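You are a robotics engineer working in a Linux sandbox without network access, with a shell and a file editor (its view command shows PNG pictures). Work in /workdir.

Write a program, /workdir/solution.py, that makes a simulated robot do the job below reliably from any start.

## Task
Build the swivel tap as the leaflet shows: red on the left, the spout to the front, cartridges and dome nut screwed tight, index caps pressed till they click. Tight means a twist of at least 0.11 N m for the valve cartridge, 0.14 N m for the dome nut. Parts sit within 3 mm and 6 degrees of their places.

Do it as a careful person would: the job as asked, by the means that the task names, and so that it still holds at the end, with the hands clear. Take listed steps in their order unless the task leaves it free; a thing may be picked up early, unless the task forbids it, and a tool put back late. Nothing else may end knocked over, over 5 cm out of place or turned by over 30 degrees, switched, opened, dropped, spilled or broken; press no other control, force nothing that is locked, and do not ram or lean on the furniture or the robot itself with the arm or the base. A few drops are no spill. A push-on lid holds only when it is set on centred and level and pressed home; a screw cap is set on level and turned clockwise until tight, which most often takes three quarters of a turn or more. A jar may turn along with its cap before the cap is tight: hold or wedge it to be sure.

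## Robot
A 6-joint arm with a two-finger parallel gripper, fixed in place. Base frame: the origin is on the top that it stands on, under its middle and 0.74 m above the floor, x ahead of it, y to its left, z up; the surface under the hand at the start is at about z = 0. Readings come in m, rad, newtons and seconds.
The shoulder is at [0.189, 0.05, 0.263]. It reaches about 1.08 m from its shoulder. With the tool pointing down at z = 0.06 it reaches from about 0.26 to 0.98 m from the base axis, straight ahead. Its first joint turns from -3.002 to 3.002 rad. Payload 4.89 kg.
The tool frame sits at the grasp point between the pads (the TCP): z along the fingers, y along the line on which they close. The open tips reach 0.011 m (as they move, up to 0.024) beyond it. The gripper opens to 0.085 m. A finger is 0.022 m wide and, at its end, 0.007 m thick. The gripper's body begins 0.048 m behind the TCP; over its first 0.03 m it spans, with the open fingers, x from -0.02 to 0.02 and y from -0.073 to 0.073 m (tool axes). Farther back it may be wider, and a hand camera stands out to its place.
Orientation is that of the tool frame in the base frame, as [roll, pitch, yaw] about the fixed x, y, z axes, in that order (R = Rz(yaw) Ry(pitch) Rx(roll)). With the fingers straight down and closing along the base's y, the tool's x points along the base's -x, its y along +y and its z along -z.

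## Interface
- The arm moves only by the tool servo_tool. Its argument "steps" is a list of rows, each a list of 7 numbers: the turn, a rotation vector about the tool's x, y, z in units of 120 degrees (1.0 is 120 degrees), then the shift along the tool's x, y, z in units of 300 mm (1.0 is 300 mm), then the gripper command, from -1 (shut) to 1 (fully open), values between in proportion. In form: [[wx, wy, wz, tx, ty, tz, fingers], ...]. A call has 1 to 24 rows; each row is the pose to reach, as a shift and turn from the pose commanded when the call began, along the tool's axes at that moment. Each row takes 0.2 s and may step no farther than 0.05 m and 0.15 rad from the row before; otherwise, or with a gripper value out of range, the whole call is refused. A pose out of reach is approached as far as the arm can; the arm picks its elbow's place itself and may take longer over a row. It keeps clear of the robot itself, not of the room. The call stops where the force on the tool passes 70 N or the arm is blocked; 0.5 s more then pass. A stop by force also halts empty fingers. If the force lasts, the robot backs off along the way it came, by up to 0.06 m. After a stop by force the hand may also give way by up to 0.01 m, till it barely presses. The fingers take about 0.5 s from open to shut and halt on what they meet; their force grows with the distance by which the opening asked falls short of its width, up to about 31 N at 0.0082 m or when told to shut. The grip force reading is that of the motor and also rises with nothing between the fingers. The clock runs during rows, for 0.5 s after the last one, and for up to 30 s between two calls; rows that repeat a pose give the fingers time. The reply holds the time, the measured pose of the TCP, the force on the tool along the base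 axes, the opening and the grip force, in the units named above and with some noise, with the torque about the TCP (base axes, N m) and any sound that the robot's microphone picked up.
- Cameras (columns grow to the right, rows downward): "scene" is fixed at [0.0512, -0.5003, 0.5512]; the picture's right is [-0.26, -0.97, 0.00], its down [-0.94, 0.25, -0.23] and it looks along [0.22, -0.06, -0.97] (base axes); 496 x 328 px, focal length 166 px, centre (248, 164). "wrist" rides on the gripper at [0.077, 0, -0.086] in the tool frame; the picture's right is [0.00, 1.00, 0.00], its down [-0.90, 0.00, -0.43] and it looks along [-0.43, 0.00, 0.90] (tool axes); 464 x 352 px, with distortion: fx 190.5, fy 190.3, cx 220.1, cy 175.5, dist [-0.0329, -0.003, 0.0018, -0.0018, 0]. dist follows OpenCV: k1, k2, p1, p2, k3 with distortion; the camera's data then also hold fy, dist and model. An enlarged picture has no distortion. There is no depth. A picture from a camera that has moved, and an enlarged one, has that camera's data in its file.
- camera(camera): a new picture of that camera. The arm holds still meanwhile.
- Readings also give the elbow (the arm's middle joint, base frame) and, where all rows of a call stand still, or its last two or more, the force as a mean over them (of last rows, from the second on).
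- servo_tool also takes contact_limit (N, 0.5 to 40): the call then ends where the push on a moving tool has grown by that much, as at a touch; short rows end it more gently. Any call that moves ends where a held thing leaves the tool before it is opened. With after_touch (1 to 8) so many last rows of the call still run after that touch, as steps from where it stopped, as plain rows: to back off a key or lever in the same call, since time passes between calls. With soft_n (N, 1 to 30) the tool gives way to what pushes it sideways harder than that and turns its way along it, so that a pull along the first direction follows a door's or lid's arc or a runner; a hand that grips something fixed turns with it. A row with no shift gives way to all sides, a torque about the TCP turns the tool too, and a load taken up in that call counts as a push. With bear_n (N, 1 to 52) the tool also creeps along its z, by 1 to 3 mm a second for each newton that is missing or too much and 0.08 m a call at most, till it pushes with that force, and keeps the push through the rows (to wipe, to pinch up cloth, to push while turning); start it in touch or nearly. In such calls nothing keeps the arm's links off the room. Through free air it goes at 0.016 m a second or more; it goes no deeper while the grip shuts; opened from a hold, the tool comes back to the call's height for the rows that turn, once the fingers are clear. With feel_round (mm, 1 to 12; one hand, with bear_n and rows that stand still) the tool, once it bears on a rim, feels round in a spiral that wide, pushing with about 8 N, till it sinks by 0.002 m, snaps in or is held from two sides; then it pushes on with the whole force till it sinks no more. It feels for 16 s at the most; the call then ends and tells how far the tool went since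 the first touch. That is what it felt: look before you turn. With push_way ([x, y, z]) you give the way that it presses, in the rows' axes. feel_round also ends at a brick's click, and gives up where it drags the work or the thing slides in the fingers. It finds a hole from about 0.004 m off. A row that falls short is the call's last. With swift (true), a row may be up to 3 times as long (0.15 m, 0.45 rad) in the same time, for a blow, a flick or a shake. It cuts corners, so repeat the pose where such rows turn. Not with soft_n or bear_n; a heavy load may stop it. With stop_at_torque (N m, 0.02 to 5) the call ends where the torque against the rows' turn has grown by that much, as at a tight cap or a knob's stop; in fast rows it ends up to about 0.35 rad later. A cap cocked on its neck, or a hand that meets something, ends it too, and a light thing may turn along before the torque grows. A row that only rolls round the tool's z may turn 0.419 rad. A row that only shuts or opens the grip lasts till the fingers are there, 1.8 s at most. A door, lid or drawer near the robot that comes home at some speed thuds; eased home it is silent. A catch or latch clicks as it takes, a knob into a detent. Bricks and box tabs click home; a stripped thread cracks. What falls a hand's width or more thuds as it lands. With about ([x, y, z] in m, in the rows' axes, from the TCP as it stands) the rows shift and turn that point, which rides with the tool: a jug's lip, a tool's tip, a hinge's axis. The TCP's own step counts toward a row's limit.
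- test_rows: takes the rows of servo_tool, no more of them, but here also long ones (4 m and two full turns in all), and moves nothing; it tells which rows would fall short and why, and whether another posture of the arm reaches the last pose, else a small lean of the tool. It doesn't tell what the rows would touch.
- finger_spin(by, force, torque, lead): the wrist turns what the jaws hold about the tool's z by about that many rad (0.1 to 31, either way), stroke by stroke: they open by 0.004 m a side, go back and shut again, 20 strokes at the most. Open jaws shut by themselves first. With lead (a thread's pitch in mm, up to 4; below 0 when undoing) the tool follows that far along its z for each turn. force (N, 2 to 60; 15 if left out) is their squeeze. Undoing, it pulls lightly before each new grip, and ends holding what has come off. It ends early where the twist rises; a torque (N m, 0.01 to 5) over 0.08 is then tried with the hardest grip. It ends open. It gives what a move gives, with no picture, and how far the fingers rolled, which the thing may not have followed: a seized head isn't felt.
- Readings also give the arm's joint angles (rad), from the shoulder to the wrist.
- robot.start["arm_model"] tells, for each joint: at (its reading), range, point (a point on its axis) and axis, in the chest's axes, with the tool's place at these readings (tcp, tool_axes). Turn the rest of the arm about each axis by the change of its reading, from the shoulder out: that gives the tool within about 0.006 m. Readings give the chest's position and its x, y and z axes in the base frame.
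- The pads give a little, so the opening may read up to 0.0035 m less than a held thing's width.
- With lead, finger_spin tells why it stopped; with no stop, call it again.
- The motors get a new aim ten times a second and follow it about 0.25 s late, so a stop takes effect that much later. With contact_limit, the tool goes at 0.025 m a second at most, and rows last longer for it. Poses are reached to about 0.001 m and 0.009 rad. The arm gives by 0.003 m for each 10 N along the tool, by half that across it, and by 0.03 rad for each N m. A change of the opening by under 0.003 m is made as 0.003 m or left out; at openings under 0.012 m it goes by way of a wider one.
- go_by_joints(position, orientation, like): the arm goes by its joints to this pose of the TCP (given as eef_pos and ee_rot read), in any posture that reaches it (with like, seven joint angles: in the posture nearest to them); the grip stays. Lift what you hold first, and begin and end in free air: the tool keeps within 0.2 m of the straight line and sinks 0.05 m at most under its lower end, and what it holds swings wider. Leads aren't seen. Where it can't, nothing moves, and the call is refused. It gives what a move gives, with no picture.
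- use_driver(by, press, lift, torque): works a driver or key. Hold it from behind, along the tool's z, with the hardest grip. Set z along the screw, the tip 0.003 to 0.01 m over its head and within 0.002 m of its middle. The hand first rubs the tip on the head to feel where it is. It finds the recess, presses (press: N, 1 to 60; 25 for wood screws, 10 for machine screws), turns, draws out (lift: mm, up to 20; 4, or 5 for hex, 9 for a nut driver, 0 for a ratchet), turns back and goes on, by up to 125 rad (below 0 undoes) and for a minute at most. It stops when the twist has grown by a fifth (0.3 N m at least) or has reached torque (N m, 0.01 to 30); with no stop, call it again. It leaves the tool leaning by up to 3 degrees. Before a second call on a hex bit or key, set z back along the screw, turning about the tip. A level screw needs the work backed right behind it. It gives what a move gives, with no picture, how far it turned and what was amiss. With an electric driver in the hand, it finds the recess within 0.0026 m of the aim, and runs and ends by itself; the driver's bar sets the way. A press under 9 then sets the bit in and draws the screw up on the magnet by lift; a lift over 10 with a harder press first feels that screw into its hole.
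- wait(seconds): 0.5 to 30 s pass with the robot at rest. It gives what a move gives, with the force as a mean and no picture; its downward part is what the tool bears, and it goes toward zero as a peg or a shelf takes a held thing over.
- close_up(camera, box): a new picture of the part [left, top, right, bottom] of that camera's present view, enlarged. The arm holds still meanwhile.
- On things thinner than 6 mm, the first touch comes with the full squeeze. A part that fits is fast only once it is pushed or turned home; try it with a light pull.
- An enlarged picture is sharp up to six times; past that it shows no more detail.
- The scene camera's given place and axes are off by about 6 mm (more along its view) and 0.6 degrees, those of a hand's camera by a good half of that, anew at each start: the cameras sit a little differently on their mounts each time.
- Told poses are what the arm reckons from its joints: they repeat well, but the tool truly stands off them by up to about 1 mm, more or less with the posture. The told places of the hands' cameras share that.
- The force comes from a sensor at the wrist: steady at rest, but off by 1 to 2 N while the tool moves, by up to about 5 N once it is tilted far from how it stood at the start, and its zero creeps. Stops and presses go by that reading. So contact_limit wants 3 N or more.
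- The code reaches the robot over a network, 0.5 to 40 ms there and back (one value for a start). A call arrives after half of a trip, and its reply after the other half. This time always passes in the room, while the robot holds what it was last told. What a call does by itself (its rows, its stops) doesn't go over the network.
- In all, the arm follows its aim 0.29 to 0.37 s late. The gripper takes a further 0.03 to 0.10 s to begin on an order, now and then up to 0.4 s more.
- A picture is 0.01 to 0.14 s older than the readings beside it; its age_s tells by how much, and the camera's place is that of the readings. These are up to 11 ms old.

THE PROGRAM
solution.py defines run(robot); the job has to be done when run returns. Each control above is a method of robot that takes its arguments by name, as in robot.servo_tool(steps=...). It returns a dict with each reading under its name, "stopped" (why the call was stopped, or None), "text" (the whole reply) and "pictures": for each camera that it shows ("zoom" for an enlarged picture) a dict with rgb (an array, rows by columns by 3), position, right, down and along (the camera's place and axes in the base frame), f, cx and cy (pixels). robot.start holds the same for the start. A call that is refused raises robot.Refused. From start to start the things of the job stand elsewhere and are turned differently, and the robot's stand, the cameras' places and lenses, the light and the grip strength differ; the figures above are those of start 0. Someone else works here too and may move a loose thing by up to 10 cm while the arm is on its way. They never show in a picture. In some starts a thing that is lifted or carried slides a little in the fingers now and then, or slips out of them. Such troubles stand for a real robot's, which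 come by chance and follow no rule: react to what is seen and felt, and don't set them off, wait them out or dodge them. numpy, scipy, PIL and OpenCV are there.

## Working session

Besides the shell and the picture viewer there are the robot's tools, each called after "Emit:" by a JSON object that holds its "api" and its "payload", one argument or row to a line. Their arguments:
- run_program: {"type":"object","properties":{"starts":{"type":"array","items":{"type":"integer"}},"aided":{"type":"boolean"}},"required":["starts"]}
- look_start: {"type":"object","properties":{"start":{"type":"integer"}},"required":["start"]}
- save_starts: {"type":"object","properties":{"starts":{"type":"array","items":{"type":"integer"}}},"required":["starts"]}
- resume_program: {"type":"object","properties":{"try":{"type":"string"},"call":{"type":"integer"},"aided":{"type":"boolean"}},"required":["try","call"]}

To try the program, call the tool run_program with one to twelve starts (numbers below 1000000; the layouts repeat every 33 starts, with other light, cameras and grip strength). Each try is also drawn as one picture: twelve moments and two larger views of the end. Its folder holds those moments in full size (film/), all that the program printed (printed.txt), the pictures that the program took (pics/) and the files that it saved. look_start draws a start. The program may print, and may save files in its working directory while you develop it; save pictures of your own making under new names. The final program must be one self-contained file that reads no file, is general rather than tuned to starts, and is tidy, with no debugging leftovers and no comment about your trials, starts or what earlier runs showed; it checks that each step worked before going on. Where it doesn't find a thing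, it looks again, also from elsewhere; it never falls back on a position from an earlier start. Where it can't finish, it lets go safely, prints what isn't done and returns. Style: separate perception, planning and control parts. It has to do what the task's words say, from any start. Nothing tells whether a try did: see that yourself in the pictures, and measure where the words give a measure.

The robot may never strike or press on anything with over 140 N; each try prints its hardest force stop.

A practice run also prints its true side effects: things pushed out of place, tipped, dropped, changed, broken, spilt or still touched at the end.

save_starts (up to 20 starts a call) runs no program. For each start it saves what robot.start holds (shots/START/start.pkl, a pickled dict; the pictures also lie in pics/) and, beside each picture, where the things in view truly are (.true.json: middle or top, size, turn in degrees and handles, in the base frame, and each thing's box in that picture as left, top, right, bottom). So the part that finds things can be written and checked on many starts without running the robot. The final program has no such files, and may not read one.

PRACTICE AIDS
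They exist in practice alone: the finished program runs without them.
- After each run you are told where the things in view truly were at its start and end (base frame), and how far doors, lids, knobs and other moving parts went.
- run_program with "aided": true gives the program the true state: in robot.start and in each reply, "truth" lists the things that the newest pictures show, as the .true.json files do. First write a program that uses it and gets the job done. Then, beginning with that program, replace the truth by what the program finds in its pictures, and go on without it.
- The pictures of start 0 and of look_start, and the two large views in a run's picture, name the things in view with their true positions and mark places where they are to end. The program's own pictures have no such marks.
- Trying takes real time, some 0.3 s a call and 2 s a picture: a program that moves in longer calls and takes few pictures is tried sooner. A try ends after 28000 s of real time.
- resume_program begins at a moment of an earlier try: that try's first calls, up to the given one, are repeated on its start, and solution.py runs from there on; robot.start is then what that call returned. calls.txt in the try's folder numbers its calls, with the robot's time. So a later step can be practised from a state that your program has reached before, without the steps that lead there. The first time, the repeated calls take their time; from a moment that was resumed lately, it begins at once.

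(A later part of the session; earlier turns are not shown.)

```bash
cd /workdir; ls dev/src tmp; wc -l dev/src/*; cat dev/src/00_head.py dev/src/10_kit.py dev/src/20_view.py
```

```text
dev/src:
00_head.py
10_kit.py
20_view.py
22_rims.py
24_parts.py
30_plan.py
32_choose.py
40_control.py
50_job.py

tmp:
a.png
b.png
cal1.py
cal2.py
data.py
g1.py
g2.py
g3.py
h1.py
lay.py
lh.py
lk.py
m_scene0.png
m_scene1.png
m_wrist0.png
m_wrist1.png
mont.py
o1
o2
prop.pkl
rp.py
showpk.py
sm.sh
t1.py
t10.py
t2.py
t20.py
t21.py
t22.py
t23.py
t24.py
t25.py
t26.py
t27.py
t28.py
t29.py
t3.py
t30.py
t31.py
t32.py
t4.py
t5.py
t6.py
t7.py
t8.py
t9.py
t_body.py
t_cal.py
v1.py
v2.py
v3.py
   90 dev/src/00_head.py
  150 dev/src/10_kit.py
  164 dev/src/20_view.py
  237 dev/src/22_rims.py
  266 dev/src/24_parts.py
  177 dev/src/30_plan.py
  208 dev/src/32_choose.py
  174 dev/src/40_control.py
  446 dev/src/50_job.py
 1912 total
"""Build the swivel tap from its loose parts, in the order of the leaflet.

The file has five sections: the kit's measures, perception, planning, control and the job.
Lengths are in m and angles in rad, in the robot's base frame unless something else is said.
"""
from dataclasses import dataclass
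from functools import lru_cache
from itertools import islice, product
from typing import NamedTuple

import cv2
import numpy as np
from scipy import ndimage
from scipy.optimize import least_squares
from scipy.spatial.transform import Rotation

MM = 1e-3
UP = np.array([0.0, 0.0, 1.0])


class Pose(NamedTuple):
    """A frame: its origin, and its axes as the columns of a matrix."""
    p: np.ndarray
    R: np.ndarray

    def to_base(self, points):
        return np.asarray(points, float) @ self.R.T + self.p

    def to_local(self, points):
        return (np.asarray(points, float) - self.p) @ self.R

    def carry(self, local):
        """The pose in the base frame of a pose given in this frame."""
        return Pose(self.to_base(local.p), self.R @ local.R)

    def inverse(self):
        return Pose(-self.p @ self.R, self.R.T)

    def shifted(self, shift):
        return Pose(self.p + shift, self.R)

    def at_height(self, z):
        return Pose(point(self.p, z), self.R)


def point(xy, z):
    return np.array([xy[0], xy[1], z], float)


def heading(angle):
    """Level unit vectors at these angles."""
    angle = np.asarray(angle, float)
    return np.stack([np.cos(angle), np.sin(angle), np.zeros_like(angle)], -1)


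def bearing(vector):
    return np.arctan2(vector[1], vector[0])


def turn(rotation_vector):
    return Rotation.from_rotvec(rotation_vector).as_matrix()


def turn_between(R0, R1):
    """The rotation vector from R0 to R1, in the axes of R0."""
    return Rotation.from_matrix(R0.T @ R1).as_rotvec()


def wrap(angle, period=2 * np.pi):
    return (angle + period / 2) % period - period / 2


def unit(vectors):
    return vectors / np.linalg.norm(vectors, axis=-1, keepdims=True)


def lean(frame):
    """The angle between a frame's z axis and the vertical."""
    return np.arccos(np.clip(frame.R[2, 2], -1, 1))


def gap(a, b):
    """Level distance between two points."""
    return np.hypot(a[0] - b[0], a[1] - b[1])


def circle(count):
    return heading(np.arange(count) * 2 * np.pi / count)


# ======================================================================================
# The kit and the hand
# ======================================================================================

@dataclass(frozen=True, eq=False)
class Kind:
    """A sort of part. Each is round about its z axis; its heights count from its foot."""
    name: str
    steps: tuple         # (radius, height) up to which it is that thick, from the foot on
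    rims: tuple          # (radius, height) of each sharp circle that shows from above
    held_rims: tuple     # the same as it shows aslant, between the fingers
    bands: tuple         # (look, inner radius, outer radius, height) of what shows from above
    width: float         # across the place where it is gripped
    tips: float          # height of the fingertips in the grip
    entry: float         # height of the foot over the table where it first meets the tap
    set_on: float        # the same when it is set on, before it is screwed, pressed or let go
    seat: float          # the same when it is home
    rests: tuple         # heights of the foot over the table at which it may stand waiting

    @property
    def radius(self):
        return max(radius for radius, _ in self.steps)

    @property
    def height(self):
        return self.steps[-1][1]


def _kind(name, steps, rims, bands, held_rims=None, rests=(0,), **measures):
    """A Kind from measures in mm."""
    def metres(values):
        return tuple(value * MM for value in values)

    return Kind(name, *(tuple(map(metres, circles)) for circles in (steps, rims, held_rims or rims)),
                tuple((look, *metres(sizes)) for look, *sizes in bands), rests=metres(rests),
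                **{key: value * MM for key, value in measures.items()})


COLOURS = ('red', 'blue')
CARTRIDGE = {
    colour: _kind(f'{colour} cartridge', steps=[(9, 12), (13.5, 29), (9, 37), (4, 70)],
                  rims=[(9, 37), (4, 69.5)], held_rims=[(9, 36.5), (3, 70)],
                  bands=[(colour, 4.5, 8, 37), ('golden', 0, 2.5, 70), ('plain', 15, 19, 37)],
                  width=22, tips=15, entry=74, set_on=68, seat=62, rests=(6, 0))
    for colour in COLOURS}
BASE_RING = _kind('base ring', steps=[(24, 10)], rims=[(22.45, 10), (15.6, 10)],
                  bands=[('grey', 16.5, 21.5, 10), ('not grey', 0, 12, 10)],
                  width=47, tips=1.5, entry=132, set_on=61, seat=58)
BEARING_RING = _kind('bearing ring', steps=[(19, 9)],
                     rims=[(19, 9), (10.45, 9)], held_rims=[(18, 9), (10.45, 8), (19, 1)],
                     bands=[('pale', 12, 17.5, 9), ('not grey', 0, 7, 9)],
                     width=38, tips=1.5, entry=116, set_on=58, seat=58)
SHROUD = _kind('shroud', steps=[(21, 30)], rims=[(19, 30), (9.65, 30)],
               bands=[('grey', 11, 18, 30), ('not grey', 0, 7, 30)],
               width=42, tips=12, entry=132, set_on=68, seat=68)
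SPOUT = _kind('spout', steps=[(18, 37)], rims=[(17, 37), (10.35, 37), (18, 36)],
              bands=[('grey', 11.5, 16.5, 37), ('not grey', 0, 7, 37)],
              width=36, tips=29, entry=116, set_on=67, seat=67, rests=(18, 0))
HANDLE = _kind('handle', steps=[(23, 24)], rims=[(20, 24), (4.45, 24)],
               bands=[('pale', 6, 19, 24), ('not pale', 26, 30, 24), ('not pale', 0, 2.5, 24)],
               width=45, tips=4, entry=132, set_on=99, seat=99)
NUT = _kind('dome nut', steps=[(17, 20.5)], rims=[(14, 20.5)],
            bands=[('grey', 0, 12, 20.5), ('not grey', 17, 21, 20.5)],
            width=33, tips=4, entry=116, set_on=115, seat=104.5)
CAP = {
    colour: _kind(f'{colour} cap', steps=[(9.5, 13)],
                  rims=[(8, 13), (9.4, 10), (9.3, 0)], held_rims=[(8, 13), (9.1, 0)],
                  bands=[(colour, 0, 7, 13), ('plain', 13, 17, 13)],
                  width=19, tips=2, entry=132, set_on=125, seat=123)
    for colour in COLOURS}

# The middle line of the spout's tube, in the spout's frame, where it points along x.
TUBE = np.array([(x, 0, z) for x, z in [(24, 18), (36, 18.5), (48, 24), (60, 29.5), (72, 35), (84, 41), (96, 46.5),
                                        (108, 52), (121, 51), (130, 41), (132, 27)]]) * MM
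TUBE_RADIUS = 9.5 * MM
NOSE_DIP, TUBE_SAG = np.radians(8.5), np.radians(4)    # on the table: standing, and lying on its side

# The stand, in its own frame: x from the blue cartridge to the red one.
STAND_HALF, STAND_TOP = (110 * MM, 50 * MM), 18 * MM
STAND_PLACES = {'blue': -75 * MM, 'red': -20 * MM, 'peg': 60 * MM}
PEG_RADIUS, PEG_TOP = 9 * MM, 53 * MM

# The body, in its own frame: x to the right as seen from the front, y to the back.
STATION = {'red': -76 * MM, 'middle': 0.0, 'blue': 76 * MM}
DOT_FRONT, DOT_RADIUS = 43.2 * MM, 8 * MM
BOARD_TOP, DECK_TOP, BAR_TOP, SOCKET_TOP, STUD_TOP = 20 * MM, 36 * MM, 58 * MM, 74 * MM, 116 * MM
BOARD_HALF, DECK_HALF, BAR_HALF = (143 * MM, 61 * MM), (131 * MM, 58 * MM), (101 * MM, 26 * MM)
SOCKET_RIMS = (14.3 * MM, 10.5 * MM)
STUD_RIM = 5 * MM
FITTINGS = {'red': (15 * MM, SOCKET_TOP), 'middle': (10 * MM, STUD_TOP), 'blue': (15 * MM, SOCKET_TOP)}

# The leaflet's steps: what goes on which station.
STEPS = [(CARTRIDGE['red'], 'red'), (CARTRIDGE['blue'], 'blue'),
         (BASE_RING, 'red'), (BASE_RING, 'blue'), (BEARING_RING, 'middle'),
         (SHROUD, 'red'), (SHROUD, 'blue'), (SPOUT, 'middle'),
         (HANDLE, 'red'), (HANDLE, 'blue'), (NUT, 'middle'),
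         (CAP['red'], 'red'), (CAP['blue'], 'blue')]

# Pitch in mm and twist in N m of what is screwed; the twist leaves a margin over what is asked.
THREADS = {CARTRIDGE['red']: (2.0, 0.2), CARTRIDGE['blue']: (2.0, 0.2), NUT: (1.75, 0.22)}

# The hand, in the tool frame.
FULL_OPENING = 85 * MM
CAMERA_MOUNT = Pose(np.array([0.0768, 0.0, -0.0862]),
                    Rotation.from_euler('xyz', [-0.4446, 0.0, np.pi / 2]).as_matrix())


def tip_reach(opening):
    """How far the fingertips stand out beyond the TCP; they swing forward as they close."""
    return np.interp(opening / MM, [8, 19, 28, 38, 48, 58, 70, 85],
                     [24.3, 24.1, 23.6, 22.9, 21.3, 19.5, 16.0, 10.8]) * MM


@dataclass(eq=False)
class Part:
    """A part where it was seen or put: the frame of its foot, with z along its axis."""
    kind: Kind
    frame: Pose
    score: float = 1.0

    @property
    def top(self):
        """The middle of its first rim."""
        return self.frame.to_base(self.kind.rims[0][1] * UP)

    @property
    def lies(self):
        return lean(self.frame) > 0.5

    def surface(self):
        """Points spread over its outside."""
        points = [circle(16) * radius + z * UP for radius, height in self.kind.steps
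                  for z in np.linspace(0, height, 4)]
        if self.kind is SPOUT:
            points += [TUBE + TUBE_RADIUS * way for way in (*np.eye(3), *-np.eye(3))]
        return self.frame.to_base(np.concatenate(points))

    def posts(self):
        """Upright cylinders from the table up that enclose it, as (place, radius, top)."""
        if lean(self.frame) < 0.2:
            posts = [(self.frame.p, radius, self.frame.p[2] + height) for radius, height in self.kind.steps]
        else:
            balls = [(self.frame.to_base(z * UP), radius) for radius, height in self.kind.steps
                     for z in np.linspace(0.2, 0.8, 3) * height]
            posts = [(place, radius, place[2] + radius) for place, radius in balls]
        if self.kind is SPOUT:
            posts += [(place, TUBE_RADIUS, place[2] + TUBE_RADIUS) for place in self.frame.to_base(TUBE)]
        return posts


# ======================================================================================
# Perception
# ======================================================================================

def ramp(value, low, high):
    """0 at low, 1 at high, level beyond both."""
    return np.clip((value - low) / (high - low), 0.0, 1.0)


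def tints(rgb):
    """How red (against green) and how yellow (against blue) colours are, whatever the light."""
    total = rgb.sum(-1) + 20.0
    return (rgb[..., 0] - rgb[..., 1]) / total, (rgb[..., 1] - rgb[..., 2]) / total


def likeness(rgb, colour):
    """From 0 to 1, how much colours look like red or blue plastic, or like brass."""
    red, yellow = tints(rgb)
    if colour == 'red':
        return ramp(red - 1.5 * np.maximum(yellow, 0), 0.06, 0.2)
    if colour == 'blue':
        return ramp(-yellow - red, 0.04, 0.18)
    return ramp(yellow, 0.14, 0.22)


class View:
    """A picture and the camera that took it."""

    def __init__(self, picture, mount=CAMERA_MOUNT, hand=None):
        self.rgb = np.asarray(picture['rgb'], np.float32)
        self.focal = np.array([picture['f'], picture.get('fy', picture['f'])])
        self.centre = np.array([picture['cx'], picture['cy']])
        self.distortion = picture.get('dist')
        axes = np.stack([picture['right'], picture['down'], picture['along']], 1)
        axes = Rotation.from_matrix(axes).as_matrix() @ CAMERA_MOUNT.R.T
        self.tool = Pose(np.array(picture['position']) - axes @ CAMERA_MOUNT.p, axes)
        self.set_mount(mount)
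        self.clear = np.ones(self.rgb.shape[:2], np.float32)
        self.covers = []    # (radius, top) of what stands on the axis of the part that is looked at
        if hand is not None:
            self._blank(hand)

    def set_mount(self, mount):
        self.camera = Pose(self.tool.to_base(mount.p), self.tool.R @ mount.R)

    def _blank(self, blocks):
        """Marks what the hand's own blocks (corners in the tool frame) hide."""
        for corners in blocks:
            pixels = self.project(self.tool.to_base(corners), bend=False)
            if np.isfinite(pixels).all():
                cv2.fillConvexPoly(self.clear, cv2.convexHull(pixels.astype(np.int32)), 0.0)
        margin = 2 * int(0.015 * self.focal[0]) + 1
        self.clear = cv2.erode(self.clear, np.ones((margin, margin), np.uint8))

    def project(self, points, bend=True):
        """Pixels of points; not a number for those behind the camera."""
        local = self.camera.to_local(points)
        depth = np.where(local[..., 2] > 0.01, local[..., 2], np.nan)
        x, y = local[..., 0] / depth, local[..., 1] / depth
        if bend and self.distortion is not None:
            k1, k2, p1, p2, k3 = self.distortion
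            r2 = np.minimum(x * x + y * y, 4.0)
            scale = 1 + r2 * (k1 + r2 * (k2 + r2 * k3))
            x, y = (x * scale + 2 * p1 * x * y + p2 * (r2 + 2 * x * x),
                    y * scale + p1 * (r2 + 2 * y * y) + 2 * p2 * x * y)
        return np.stack([x, y], -1) * self.focal + self.centre

    def sample(self, points, image=None):
        """Values of the picture (or of an image like it) at points; not a number where unseen."""
        image = self.rgb if image is None else image
        pixels = np.clip(np.nan_to_num(self.project(points), nan=-9.0) - 0.5, -9, 9999).astype(np.float32)
        count = pixels.size // 2
        sheet = np.resize(pixels, (count // 256 + 1, 256, 2))
        values = cv2.remap(image, sheet, None, cv2.INTER_LINEAR).astype(np.float32)
        values[cv2.remap(self.clear, sheet, None, cv2.INTER_LINEAR) < 0.999] = np.nan
        return values.reshape(-1, *image.shape[2:])[:count].reshape(pixels.shape[:-1] + image.shape[2:])


class Grid:
    """Square cells over a patch of a frame's xy plane."""

    def __init__(self, frame, half, cell):
        self.frame, self.cell = frame, cell
        self.middle = np.round(np.array([half[1], half[0]]) / cell).astype(int)
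        rows, columns = np.indices(2 * self.middle + 1)
        self.floor = self.place(rows, columns)

    def place(self, row, column):
        x, y = (column - self.middle[1]) * self.cell, (row - self.middle[0]) * self.cell
        return self.frame.to_base(np.stack([x, y, np.zeros_like(x)], -1))

    def index(self, points):
        local = self.frame.to_local(points)
        return local[..., 1] / self.cell + self.middle[0], local[..., 0] / self.cell + self.middle[1]

    def level(self, z):
        return self.floor + z * self.frame.R[:, 2]


def level_frame(xy, angle=0.0):
    return Pose(point(xy, 0.0), turn(angle * UP))


def mean_seen(values, otherwise=0.0):
    """The mean over the last axis, with what is unseen counted as `otherwise`."""
    return np.where(np.isnan(values), otherwise, values).mean(-1)


# ---- the body ------------------------------------------------------------------------

def find_body(view):
    """The frame of the body in a view, and how well it matches, from 0 to 1.

    The body is a dark deck under a bright bar with three brass fittings. The front is told by
    the coloured dots, as far as they show.
    """
    light = view.rgb.mean(-1)
    brass = likeness(view.rgb, 'brass')
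    red, yellow = tints(view.rgb)
    grey = ramp(red + yellow, 0.13, 0.07)
    dark = ramp(light / np.median(light), 0.75, 0.5)
    outline = [(x, y) for x in np.linspace(-0.115, 0.115, 7) for y in (-0.047, 0.047)]
    outline += [(x, y) for x in (-0.12, 0.12) for y in (-0.02, 0.02)]
    around = [(x, y) for x in (-0.1, 0.0, 0.1) for y in (-0.12, 0.12)] + [(-0.2, 0), (0.2, 0)]
    cues = [
        (dark, [(x, y, DECK_TOP) for x, y in outline]),
        (grey * (1 - dark), [(x, y, BAR_TOP) for x in (-0.04, 0.04) for y in (-0.012, 0.012)]),
        (brass, [(STATION['red'], 0, SOCKET_TOP) + 0.012 * way for way in circle(6)]),
        (brass, [(STATION['blue'], 0, SOCKET_TOP) + 0.012 * way for way in circle(6)]),
        (brass, [(0, 0, z) for z in np.linspace(0.07, 0.11, 4)]),
        (1 - dark, [(x, y, 0.0) for x, y in around]),
    ]
    grid = Grid(level_frame((0, 0)), (1.1, 1.1), 4 * MM)
    post = np.nan_to_num(view.sample(grid.level(0.09), brass))
    seeds = grid.floor[post > 0.25]
    if len(seeds) == 0:
        return None, 0.0
    seeds = seeds[::len(seeds) // 1500 + 1]
    best = (0.0, None)
    for angle in np.arange(0, np.pi, np.radians(3)):
        R = turn(angle * UP)
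        fits = [mean_seen(view.sample(seeds[:, None] + np.array(points) @ R.T, image), 0.2)
                for image, points in cues]
        match = np.exp(np.mean(np.log(np.array(fits) + 0.1), 0)) - 0.1
        if match.max() > best[0]:
            best = (match.max(), level_frame(seeds[match.argmax()], angle))
    match, body = best
    if body is None:
        return None, 0.0
    turned = level_frame(body.p, bearing(-body.R[:, 0]))
    return max(body, turned, key=lambda frame: dots_shown(view, frame)), match


def dot_place(body, colour):
    return body.to_base([STATION[colour], -DOT_FRONT, DECK_TOP])


def dots_shown(view, body):
    """How plainly the red and the blue dot show where this body frame has them, from 0 to 1."""
    patch = np.concatenate([circle(8) * r for r in (2 * MM, 5 * MM)])
    return np.mean([mean_seen(likeness(view.sample(dot_place(body, colour) + patch), colour))
                    for colour in COLOURS])
```

```bash
cd /workdir; cat dev/src/22_rims.py dev/src/24_parts.py
```

```text
# ---- circles -------------------------------------------------------------------------

def edge_channels(rgb):
    """Brightness and two tints, scaled so that a step of 0.1 is a plain edge in any of them."""
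    red, yellow = tints(rgb)
    return np.stack([0.5 * np.log(rgb.mean(-1) + 15.0), 1.5 * red, 1.5 * yellow], -1)


def ring_offsets(radius, cell):
    """Offsets from the middle of a square kernel that holds a circle, as complex numbers."""
    span = np.arange(-int(radius / cell) - 2, int(radius / cell) + 3) * cell
    return span[None, :] + 1j * span[:, None]


def correlate(image, kernel):
    return cv2.filter2D(image.astype(np.float32), -1, kernel.astype(np.float32), borderType=cv2.BORDER_CONSTANT)


class Plan:
    """A view redrawn as seen from straight above, true to scale at one height."""

    def __init__(self, view, grid, z):
        self.cell = grid.cell
        rgb = view.sample(grid.level(z))
        seen = np.isfinite(rgb[..., 0]).astype(np.float32)
        self.seen = cv2.erode(seen, np.ones((7, 7), np.uint8))
        self.rgb = np.nan_to_num(rgb)
        smooth = cv2.GaussianBlur(edge_channels(self.rgb), (0, 0), 0.9)
        along_y, along_x = np.gradient(smooth, axis=(0, 1))
        doubled = ((along_x + 1j * along_y) ** 2).sum(-1)
        self.edges = doubled / (np.abs(doubled) + 0.012 ** 2) * self.seen

    def rim(self, radius):
        """For each cell, how much of a circle of this radius shows round it, up to 1."""
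        offsets = ring_offsets(radius, self.cell)
        weight = np.exp(-0.5 * ((np.abs(offsets) - radius) / (0.6 * self.cell)) ** 2)
        kernel = weight / weight.sum() * np.exp(2j * np.angle(offsets))
        return correlate(self.edges.real, kernel.real) + correlate(self.edges.imag, kernel.imag)

    def band(self, image, inner, outer):
        """For each cell, the mean of an image over a ring-shaped band round it."""
        distance = np.abs(ring_offsets(outer, self.cell))
        kernel = (distance >= inner) & (distance <= outer)
        return correlate(image * self.seen, kernel / kernel.sum())


def even_contrast(profiles):
    """Like edge_channels for rows of colours, but so that blur leaves an edge in its place."""
    light = (profiles + 15.0) ** 1.4
    red, green, blue = np.moveaxis(0.36 * light / light.mean((1, 2), keepdims=True), -1, 0)
    return np.stack([(red + green + blue) / 3, red - green, green - blue], -1)


def open_ways(eye, covers, radius, height):
    """The ways from the axis in which no higher cylinder (radius, height) hides a rim from the eye."""
    ways = circle(64)
    for other_radius, other_height in covers:
        if other_height > height:
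            places = ways * radius + height * UP
            shares = np.linspace(0.1, 1, 10)[:, None, None] * (other_height - height) / (eye[2] - height)
            crossings = places + (eye - places) * shares
            ways = ways[np.hypot(crossings[..., 0], crossings[..., 1]).min(0) > other_radius + 0.2 * MM]
    return ways


def trace_rims(view, frame, rims, window):
    """The edges that lie nearest to a part's rims, as rows of (place, radius, height); the number
    of places where edges are due; and the share of those that is in view."""
    steps = np.linspace(-2 * window, 2 * window, 41)
    covers = [*rims, *((radius, top - frame.p[2]) for radius, top in view.covers)]
    found, seen = [], []
    for radius, height in rims:
        ways = open_ways(frame.to_local(view.camera.p), covers, radius, height)
        if len(ways) == 0:
            continue
        places = frame.to_base(ways[:, None] * (radius + steps)[:, None] + height * UP)
        profiles = view.sample(places)
        visible = np.isfinite(profiles).all((1, 2))
        slope = ndimage.gaussian_filter1d(even_contrast(np.nan_to_num(profiles)), 2.5, axis=1, order=1, mode='nearest')
        strength = np.linalg.norm(slope, axis=-1) * 2.5 * np.sqrt(2 * np.pi)
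        inner = strength[:, 1:-1]
        peaks = (inner > strength[:, :-2]) & (inner >= strength[:, 2:]) & (inner > 0.025)
        merit = peaks * np.sqrt(inner) * np.exp(-0.5 * (steps[1:-1] / window) ** 2)
        for row in np.flatnonzero(visible & (merit.max(1) > 0)):
            k = merit[row].argmax() + 1
            before, peak, after = strength[row, k - 1:k + 2]
            fraction = 0.5 * (before - after) / (before - 2 * peak + after)
            place = places[row, k] + fraction * (places[row, k + 1] - places[row, k])
            found.append([*place, radius, height])
        seen.extend(visible)
    return np.array(found).reshape(-1, 5), len(seen), np.mean(seen or [0])


def rim_errors(view, frame, edges):
    """How far traced edges lie outside the rims of a part with this frame."""
    eye = frame.to_local(view.camera.p)
    rays = frame.to_local(edges[:, :3]) - eye
    hits = eye + rays * ((edges[:, 4] - eye[2]) / rays[:, 2])[:, None]
    return np.hypot(hits[:, 0], hits[:, 1]) - edges[:, 3]


def fit_rims(views, frame_of, spread, rims, windows=(1.5 * MM, 0.8 * MM, 0.6 * MM)):
    """Fits a part's rims to the edges in some views.

    frame_of turns the unknowns into the part's frame; they start at zero and are expected to stay
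    within about `spread`. Gives the frame and the share of the rims that lies on edges.
    """
    spread = np.asarray(spread, float)
    unknowns = np.zeros(len(spread))
    for window in windows:
        traced = [(view, *trace_rims(view, frame_of(unknowns), rims, window)) for view in views]
        traced = [(view, edges, due * max(seen, 0.7)) for view, edges, due, seen in traced if seen >= 0.4]
        if sum(len(edges) for _, edges, _ in traced) < 16:
            return frame_of(unknowns), 0.0

        def misses(x):
            frame = frame_of(x)
            return np.concatenate([rim_errors(view, frame, edges) for view, edges, _ in traced]) / window

        def errors(x):
            miss = misses(x)
            return np.concatenate([0.6 * np.sign(miss) * np.sqrt(np.log1p((miss / 0.3) ** 2)), x / spread])

        unknowns = least_squares(errors, unknowns, x_scale=spread).x
    on_edge = np.exp(-(misses(unknowns) / 0.85) ** 2).sum()
    return frame_of(unknowns), on_edge / sum(due for _, _, due in traced)


def slid(frame):
    """The frames that differ from this one by a shift across its z axis."""
    return lambda x: Pose(frame.to_base(point(x, 0)), frame.R)


def slid_and_tipped(frame, height):
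    """The frames that differ from this one by any shift, and by a tilt about a point of its axis."""
    def frame_of(x):
        R = frame.R @ turn(point(x[3:], 0))
        return Pose(frame.to_base(x[:3] + height * UP) - height * R[:, 2], R)

    return frame_of


def search_rims(view, frame, rims, search):
    """The frame within `search` across the z axis of this one where the rims fit, and how well."""
    grid = Grid(frame, np.full(2, search + rims[0][0] + 4 * MM), 0.6 * MM)
    plans = {height: Plan(view, grid, height) for height in {h for _, h in rims}}
    response = sum(plans[height].rim(radius) for radius, height in rims)
    response[np.linalg.norm(grid.floor - frame.p, axis=-1) > search] = -np.inf
    start = Pose(grid.floor.reshape(-1, 3)[response.argmax()], frame.R)
    return fit_rims([view], slid(start), (3 * MM, 3 * MM), rims)


def locate(view, part, search, shifts=(0.0,)):
    """A part as a close view shows it, near where it is expected.

    It is taken to have the expected height and tilt unless plainly different ones fit better;
    those are sought from each of the shifts along its axis. Height shows by size, so it is less
    sure for a small part.
    """
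    rims = part.kind.rims
    best = Part(part.kind, *search_rims(view, part.frame, rims, search))
    to_beat = max(best.score + 0.04, 0.65)
    for shift in shifts:
        start, _ = search_rims(view, part.frame.shifted(shift * part.frame.R[:, 2]), rims, search)
        frame, fit = fit_rims([view], slid_and_tipped(start, rims[0][1]), (3 * MM,) * 3 + (0.1, 0.1), rims,
                              (2.5 * MM, 1.5 * MM, 0.8 * MM, 0.6 * MM))
        change = part.frame.inverse().carry(frame)
        if fit > to_beat and (abs(change.p[2]) > (5 * MM) ** 2 / rims[0][0] or lean(change) > np.radians(1.5)):
            best, to_beat = Part(part.kind, frame, fit), fit
    return best


def locate_held(view, part):
    """A part as it shows between the fingers: it may have slid along the pads or tipped between them."""
    rims, pivot, axes = part.kind.held_rims, part.top, view.tool.R

    def pinched(slide):
        def frame_of(x):
            R = turn(x[3] * axes[:, 1])
            return Pose(pivot + axes @ (x[:3] + slide) + R @ (part.frame.p - pivot), R @ part.frame.R)

        return frame_of

    best = Part(part.kind, part.frame, 0.0)
    for along, across in product((0, 3, 6, 10, 14), (0, 3, -3)):
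        frame, fit = fit_rims([view], pinched(np.array([across, 0, along]) * MM), (2 * MM, 0.5 * MM, 2 * MM, 0.03),
                              rims, (2 * MM, 1.2 * MM, 0.8 * MM, 0.6 * MM))
        if fit > best.score + 0.03:
            best = Part(part.kind, frame, fit)
        if best.score > 0.88:
            break
    return best


# ---- the camera's mount --------------------------------------------------------------

BODY_MARKS = ([((STATION[colour], -DOT_FRONT, DECK_TOP), [(DOT_RADIUS, 0.0)]) for colour in COLOURS]
              + [((STATION[colour], 0.0, SOCKET_TOP), [(r, 0.0) for r in SOCKET_RIMS]) for colour in COLOURS]
              + [((0.0, 0.0, STUD_TOP), [(STUD_RIM, 0.0)])])


def sight_marks(view, body, search):
    """The marks of the bare body that a view shows, as (view, place on the body, pixel)."""
    sightings = []
    for mark, rims in BODY_MARKS:
        frame, fit = search_rims(view, Pose(body.to_base(mark), body.R), rims, min(search, 1.5 * rims[0][0]))
        if fit > 0.5:
            sightings.append((view, np.array(mark), view.project(frame.p)))
    return sightings


def solve_mount(sightings, body):
    """The camera's true mount and the body's frame that explain the sightings best, and the
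    typical error that is left."""
    spread = np.array([4 * MM] * 3 + [0.008] * 3 + [0.02, 0.02, 0.1])

    def unpack(x):
        mount = Pose(CAMERA_MOUNT.p + x[:3], turn(x[3:6]) @ CAMERA_MOUNT.R)
        return mount, level_frame(body.p[:2] + x[6:8], bearing(body.R[:, 0]) + x[8])

    def misses(x):
        mount, frame = unpack(x)
        result = []
        for view, mark, pixel in sightings:
            view.set_mount(mount)
            place = frame.to_base(mark)
            result.append((view.project(place) - pixel) / view.focal * np.linalg.norm(place - view.camera.p))
        return np.array(result)

    def errors(x):
        return np.concatenate([misses(x).ravel() / (0.25 * MM), x / spread])

    x = least_squares(errors, np.zeros(9), loss='soft_l1', x_scale=spread).x
    x = least_squares(errors, x, loss='cauchy', x_scale=spread).x
    return (*unpack(x), np.median(np.linalg.norm(misses(x), axis=1)))


# ---- loose parts ---------------------------------------------------------------------

def wood_of(view):
    """The brightness and the two tints of the wooden table in a view."""
    rgb = view.rgb[::4, ::4][view.clear[::4, ::4] > 0]
    red, yellow = tints(rgb)
    wooden = (red > 0.025) & (red < 0.13) & (yellow > 0.035) & (yellow < 0.12)
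    if wooden.mean() < 0.05:
        return 135.0, 0.07, 0.07
    return np.median(rgb[wooden].mean(-1)), np.median(red[wooden]), np.median(yellow[wooden])


def looks(rgb, wood):
    """For each look that tells parts apart, how much these colours have it, from 0 to 1."""
    red, yellow = tints(rgb)
    light, warmth = rgb.mean(-1) / wood[0], (red + yellow) / (wood[1] + wood[2])
    found = {colour: likeness(rgb, colour) for colour in COLOURS}
    found['golden'] = ramp(yellow - wood[2], 0.0, 0.06)
    found['grey'] = ramp(warmth, 0.75, 0.45) * ramp(light, 0.3, 0.5) * (1 - found['blue'])
    found['pale'] = ramp(warmth, 0.85, 0.6) * ramp(light, 0.7, 1.0) * (1 - found['blue'])
    found['wooden'] = ramp(warmth, 0.5, 0.7) * ramp(warmth, 1.9, 1.5)
    found['plain'] = 1 - np.maximum(found['red'], found['blue'])
    found['not grey'], found['not pale'] = 1 - found['grey'], 1 - found['pale']
    return found


def hidden_by_body(view, body, points):
    """Whether the body stands between the camera and these points."""
    eye, local = body.to_local(view.camera.p), body.to_local(points)
    hidden = np.zeros(local.shape[:-1], bool)
    for half, top in ((DECK_HALF, DECK_TOP), (BAR_HALF, 0.1)):
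        z = np.maximum(top, local[..., 2:])
        crossing = eye + (local - eye) * (z - eye[2]) / (local[..., 2:] - eye[2])
        hidden |= (np.abs(crossing[..., :2]) < half).all(-1)
    return hidden


def steepness(view, points):
    """A weight that falls as the camera sees these points more from the side."""
    ray = points - view.camera.p
    return (ray[..., 2] ** 2 / (ray ** 2).sum(-1)) ** 2


def match_kinds(view, grid, body, kinds):
    """For each kind and height of rest: how well it matches at each cell, and how well it shows."""
    wood, plans, matches = wood_of(view), {}, {}

    def plan_at(z):
        if z not in plans:
            plan = Plan(view, grid, z)
            plan.seen[hidden_by_body(view, body, grid.level(z))] = 0
            plans[z] = plan, looks(plan.rgb, wood)
        return plans[z]

    for kind in kinds:
        for rest in kind.rests:
            cues = []
            for name, inner, outer, height in kind.bands:
                plan, look = plan_at(rest + height)
                cues.append(plan.band(look[name], inner, outer))
            plan, _ = plan_at(rest + kind.rims[0][1])
            if kind.bands[0][0] not in COLOURS:
                cues += [plan.rim(radius) / 0.8 for radius, _ in (2 * kind.rims)[:2]]
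            match = np.prod(np.clip(cues, 0.05, 1), 0) ** (2 / len(cues))
            matches[kind, rest] = match, ramp(plan.band(plan.seen, 0, kind.radius), 0.7, 1.0)
    return matches


def propose_parts(views, grid, body, kinds):
    """The places on a grid where the views agree that one of these kinds may stand."""
    totals = {}
    for view in views:
        weight = steepness(view, grid.floor)
        for key, (match, shown) in match_kinds(view, grid, body, kinds).items():
            totals[key] = totals.get(key, 0) + np.array([match, np.ones_like(match)]) * shown * weight
    off_body = (np.abs(body.to_local(grid.floor)[..., :2]) > BOARD_HALF).any(-1)
    proposals = []
    for (kind, rest), (total, weight) in totals.items():
        score = total / np.maximum(weight, 0.4) * off_body
        for row, column in np.argwhere((score > 0.35) & (score == ndimage.maximum_filter(score, 9))):
            proposals.append(Part(kind, level_frame(grid.floor[row, column]).at_height(rest), score[row, column]))
    return proposals


def best_views(views, points, count=3):
    """The views that show most of these points, the steepest first."""
    showing = [view for view in views if np.isfinite(view.sample(points)).mean() > 0.8]
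    return sorted(showing, key=lambda view: -steepness(view, points.mean(0)))[:count]


def confirm(views, part):
    """A proposed part, fitted to its rims and scored by them."""
    kind = part.kind
    frame, fit = fit_rims(best_views(views, part.top + circle(8) * kind.radius), slid(part.frame),
                          (3 * MM, 3 * MM), kind.rims, (1.5 * MM, 0.8 * MM))
    usual = abs(frame.p[2] - kind.rests[0]) < MM
    return Part(kind, frame, fit * np.sqrt(part.score) * (1.0 if usual else 0.8))


def foreign(view):
    """An image of how much a view shows something other than wood."""
    return 1 - looks(view.rgb, wood_of(view))['wooden']


def find_tube(views, hub, angles=np.radians(np.arange(0, 360, 3))):
    """The spout that has this standing hub, scored by its tube: a bar of metal with wood to both sides."""
    images = [foreign(view) for view in views]

    def posed(angle, dip):
        R = turn(angle * UP) @ turn([0, dip, 0])
        return Pose(point(hub.top - SPOUT.height * R[:, 2], hub.frame.p[2] + SPOUT.radius * np.sin(dip)), R)

    def match(frame):
        line = frame.to_base(TUBE)
        total, weights = 0.0, 0.0
        for view, image in zip(views, images):
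            across = unit(np.cross(np.gradient(line, axis=0), line - view.camera.p))
            inside, beside = (view.sample(line + np.multiply.outer(offsets, across) * MM, image).mean(0)
                              for offsets in ((-4.5, 0, 4.5), (-15, -10.5, 10.5, 15)))
            cues = inside * (1 - beside)
            weight = ramp(np.isfinite(cues).mean(), 0.5, 1.0) * steepness(view, frame.p)
            total, weights = total + mean_seen(cues, 0.3) * weight, weights + weight
        return total / max(weights, 0.2)

    dips = (0.0, NOSE_DIP) if hub.frame.p[2] < 5 * MM else (0.0,)
    rough = max(angles, key=lambda angle: match(posed(angle, 0.0)))
    frame = max((posed(rough + step, dip) for step in np.radians(np.arange(-4, 4.1, 0.5)) for dip in dips), key=match)
    return Part(SPOUT, frame, match(frame))


def side_view_depth(kind, x, z):
    """How far points of a part's x-z plane lie inside its outline; below zero outside."""
    bottoms = [0.0] + [height for _, height in kind.steps]
    depths = [np.minimum(radius - np.abs(x), np.minimum(z, top - z) if top == kind.height else
                         np.minimum(z - bottom, top - z))
              for (radius, top), bottom in zip(kind.steps, bottoms)]
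    if kind is SPOUT:
        line = np.concatenate([np.linspace(a, b, 3) for a, b in zip(TUBE, TUBE[1:])])
        depths += [TUBE_RADIUS - np.hypot(x - place[0], z - place[2]) for place in line]
    return np.max(depths, 0)


def find_lying(views, grid, kind, taken=(), like=None):
    """A part as it lies on its side somewhere on a grid, scored by its outline against the wood.

    It is not sought where the taken parts are. With `like`, it lies about as that frame does.
    """
    places = grid.level(0.9 * kind.radius)
    shown = np.array([view.sample(places, foreign(view)) for view in views])
    weights = np.array([steepness(view, places) ** 4 for view in views]) * np.isfinite(shown)
    image = (np.nan_to_num(shown) * weights).sum(0) / np.maximum(weights.sum(0), 1e-6)
    free = np.ones(image.shape)
    for place, radius, _ in (post for part in taken for post in part.posts()):
        free[np.linalg.norm(places[..., :2] - place[:2], axis=-1) < radius] = 0

    reach = np.linalg.norm(Part(kind, level_frame((0, 0))).surface() - kind.height / 2 * UP, axis=1).max()
    offsets = Grid(level_frame((0, 0), bearing(grid.frame.R[:, 0])), np.full(2, reach + 8 * MM), grid.cell).floor
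    sag = TUBE_SAG if kind is SPOUT else 0.0
    if like is None:
        poses = product(np.radians(np.arange(0, 360, 5)), (1, -1) if kind is SPOUT else (1,))
    else:
        poses = product(bearing(like.R[:, 0]) + np.radians(np.arange(-8, 8.1, 0.5)), [np.sign(like.R[2, 1])])
    best = Part(kind, grid.frame, 0.0)
    for angle, side in poses:
        R = turn(angle * UP) @ turn([0, sag, 0]) @ turn([side * np.pi / 2, 0, 0])
        depth = side_view_depth(kind, offsets @ R[:, 0], offsets @ R[:, 2] + kind.height / 2)
        inside, beside = ramp(depth, 0, 4 * MM), ramp(depth, MM, -MM) * ramp(depth, -8 * MM, -4 * MM)
        match = correlate(image * free, inside / inside.sum()) * (1 - correlate(image, beside / beside.sum())) ** 2
        if match.max() > best.score:
            middle = point(places.reshape(-1, 3)[match.argmax()], kind.radius)
            best = Part(kind, Pose(middle - kind.height / 2 * R[:, 2], R), match.max())
    return best


def shows_colour(views, cartridge):
    """Whether the collar of a lying cartridge has the colour that it should have."""
    colour, _, radius, height = cartridge.kind.bands[0]
    collar = cartridge.frame.to_base((height - 4 * MM) * UP) + radius * UP + circle(6) * 3 * MM
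    return any(mean_seen(likeness(view.sample(collar), colour)) > 0.3 for view in views)


def overlap(a, b):
    return any(gap(p, q) < 0.8 * (r + s) for p, r, _ in a.posts() for q, s, _ in b.posts())


def find_parts(views, grid, body, wanted):
    """The loose parts in the views, as far as they are in the list of wanted kinds."""
    candidates = [confirm(views, part) for part in propose_parts(views, grid, body, list(dict.fromkeys(wanted)))]
    hubs = sorted((part for part in candidates if part.kind is SPOUT), key=lambda part: -part.score)[:8]
    candidates = [part for part in candidates if part.kind is not SPOUT]
    for hub in hubs:
        spout = find_tube(best_views(views, hub.top[None]), hub)
        candidates.append(Part(SPOUT, spout.frame, np.sqrt(hub.score) * ramp(spout.score, 0.3, 0.6)))
    found, wanted = [], list(wanted)
    for part in sorted(candidates, key=lambda part: -part.score):
        least = 0.6 if part.kind is SPOUT else 0.3
        if part.score > least and part.kind in wanted and not any(overlap(part, other) for other in found):
            found.append(part)
            wanted.remove(part.kind)
    for kind in wanted:
        if kind is SPOUT or kind in CARTRIDGE.values():
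            part = find_lying(views, grid, kind, found)
            if part.score > 0.45 and (kind is SPOUT or shows_colour(views, part)):
                found.append(part)
    return found


def find_stand(parts):
    """The frame of the stand, told by the two cartridges in it; None unless both are there."""
    feet = {colour: part.frame.p for part in parts for colour in COLOURS if part.kind is CARTRIDGE[colour]}
    if len(feet) < 2 or abs(gap(*feet.values()) - (STAND_PLACES['red'] - STAND_PLACES['blue'])) > 6 * MM:
        return None
    angle = bearing(feet['red'] - feet['blue'])
    return level_frame(feet['red'] - STAND_PLACES['red'] * heading(angle), angle)


# ---- the table -----------------------------------------------------------------------

class Ground:
    """Where the table is bare, and the large things that rise from it.

    Pale ones (the leaflet) and dark ones (the robot's own plate) are taken to rise steeply from
    their outlines.
    """

    SLOPE, PALE_TOP, DARK_TOP = 3.0, 0.28, 0.1

    def __init__(self, views, body):
        self.grid = Grid(body, (0.75, 0.55), 5 * MM)
        wooden, light = [], []
        for view in views:
            rgb, wood = view.sample(self.grid.floor), wood_of(view)
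            wooden.append(np.where(np.isfinite(rgb[..., 0]), looks(np.nan_to_num(rgb), wood)['wooden'], -1))
            light.append(np.nan_to_num(rgb.mean(-1)) / wood[0])
        wooden, pale = np.max(wooden, 0), np.max(light, 0) > 0.6
        at_body = (np.abs(body.to_local(self.grid.floor)[..., :2]) < np.add(BOARD_HALF, 0.02)).all(-1)
        other = (wooden >= 0) & (wooden < 0.5) & ~at_body
        self.to_edge = self._outside(self._large(wooden < 0.5) & ~at_body)
        self.rises = [(self._outside(self._large(other & pale)), self.PALE_TOP),
                      (self._outside(self._large(other & ~pale)), self.DARK_TOP)]

    @staticmethod
    def _large(cells):
        cells = cv2.morphologyEx(cells.astype(np.uint8), cv2.MORPH_CLOSE, np.ones((3, 3), np.uint8))
        return cv2.morphologyEx(cells, cv2.MORPH_OPEN, np.ones((13, 13), np.uint8)) > 0

    def _outside(self, cells):
        """For each cell, how far it lies outside these cells; below zero within them."""
        if not cells.any():
            return np.ones(cells.shape)
        return (ndimage.distance_transform_edt(~cells) - ndimage.distance_transform_edt(cells)) * self.grid.cell

    def _read(self, image, points):
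        return ndimage.map_coordinates(image, self.grid.index(points), order=1, mode='nearest')

    def room(self, points):
        """How far points lie inside the open table."""
        return self._read(self.to_edge, points)

    def clearance(self, points, headroom):
        """The least level distance from the points to the things that rise higher."""
        z = points[:, 2] - headroom
        return min(np.where(z < top, self._read(outside, points) + z / self.SLOPE, 1.0).min()
                   for outside, top in self.rises)
```

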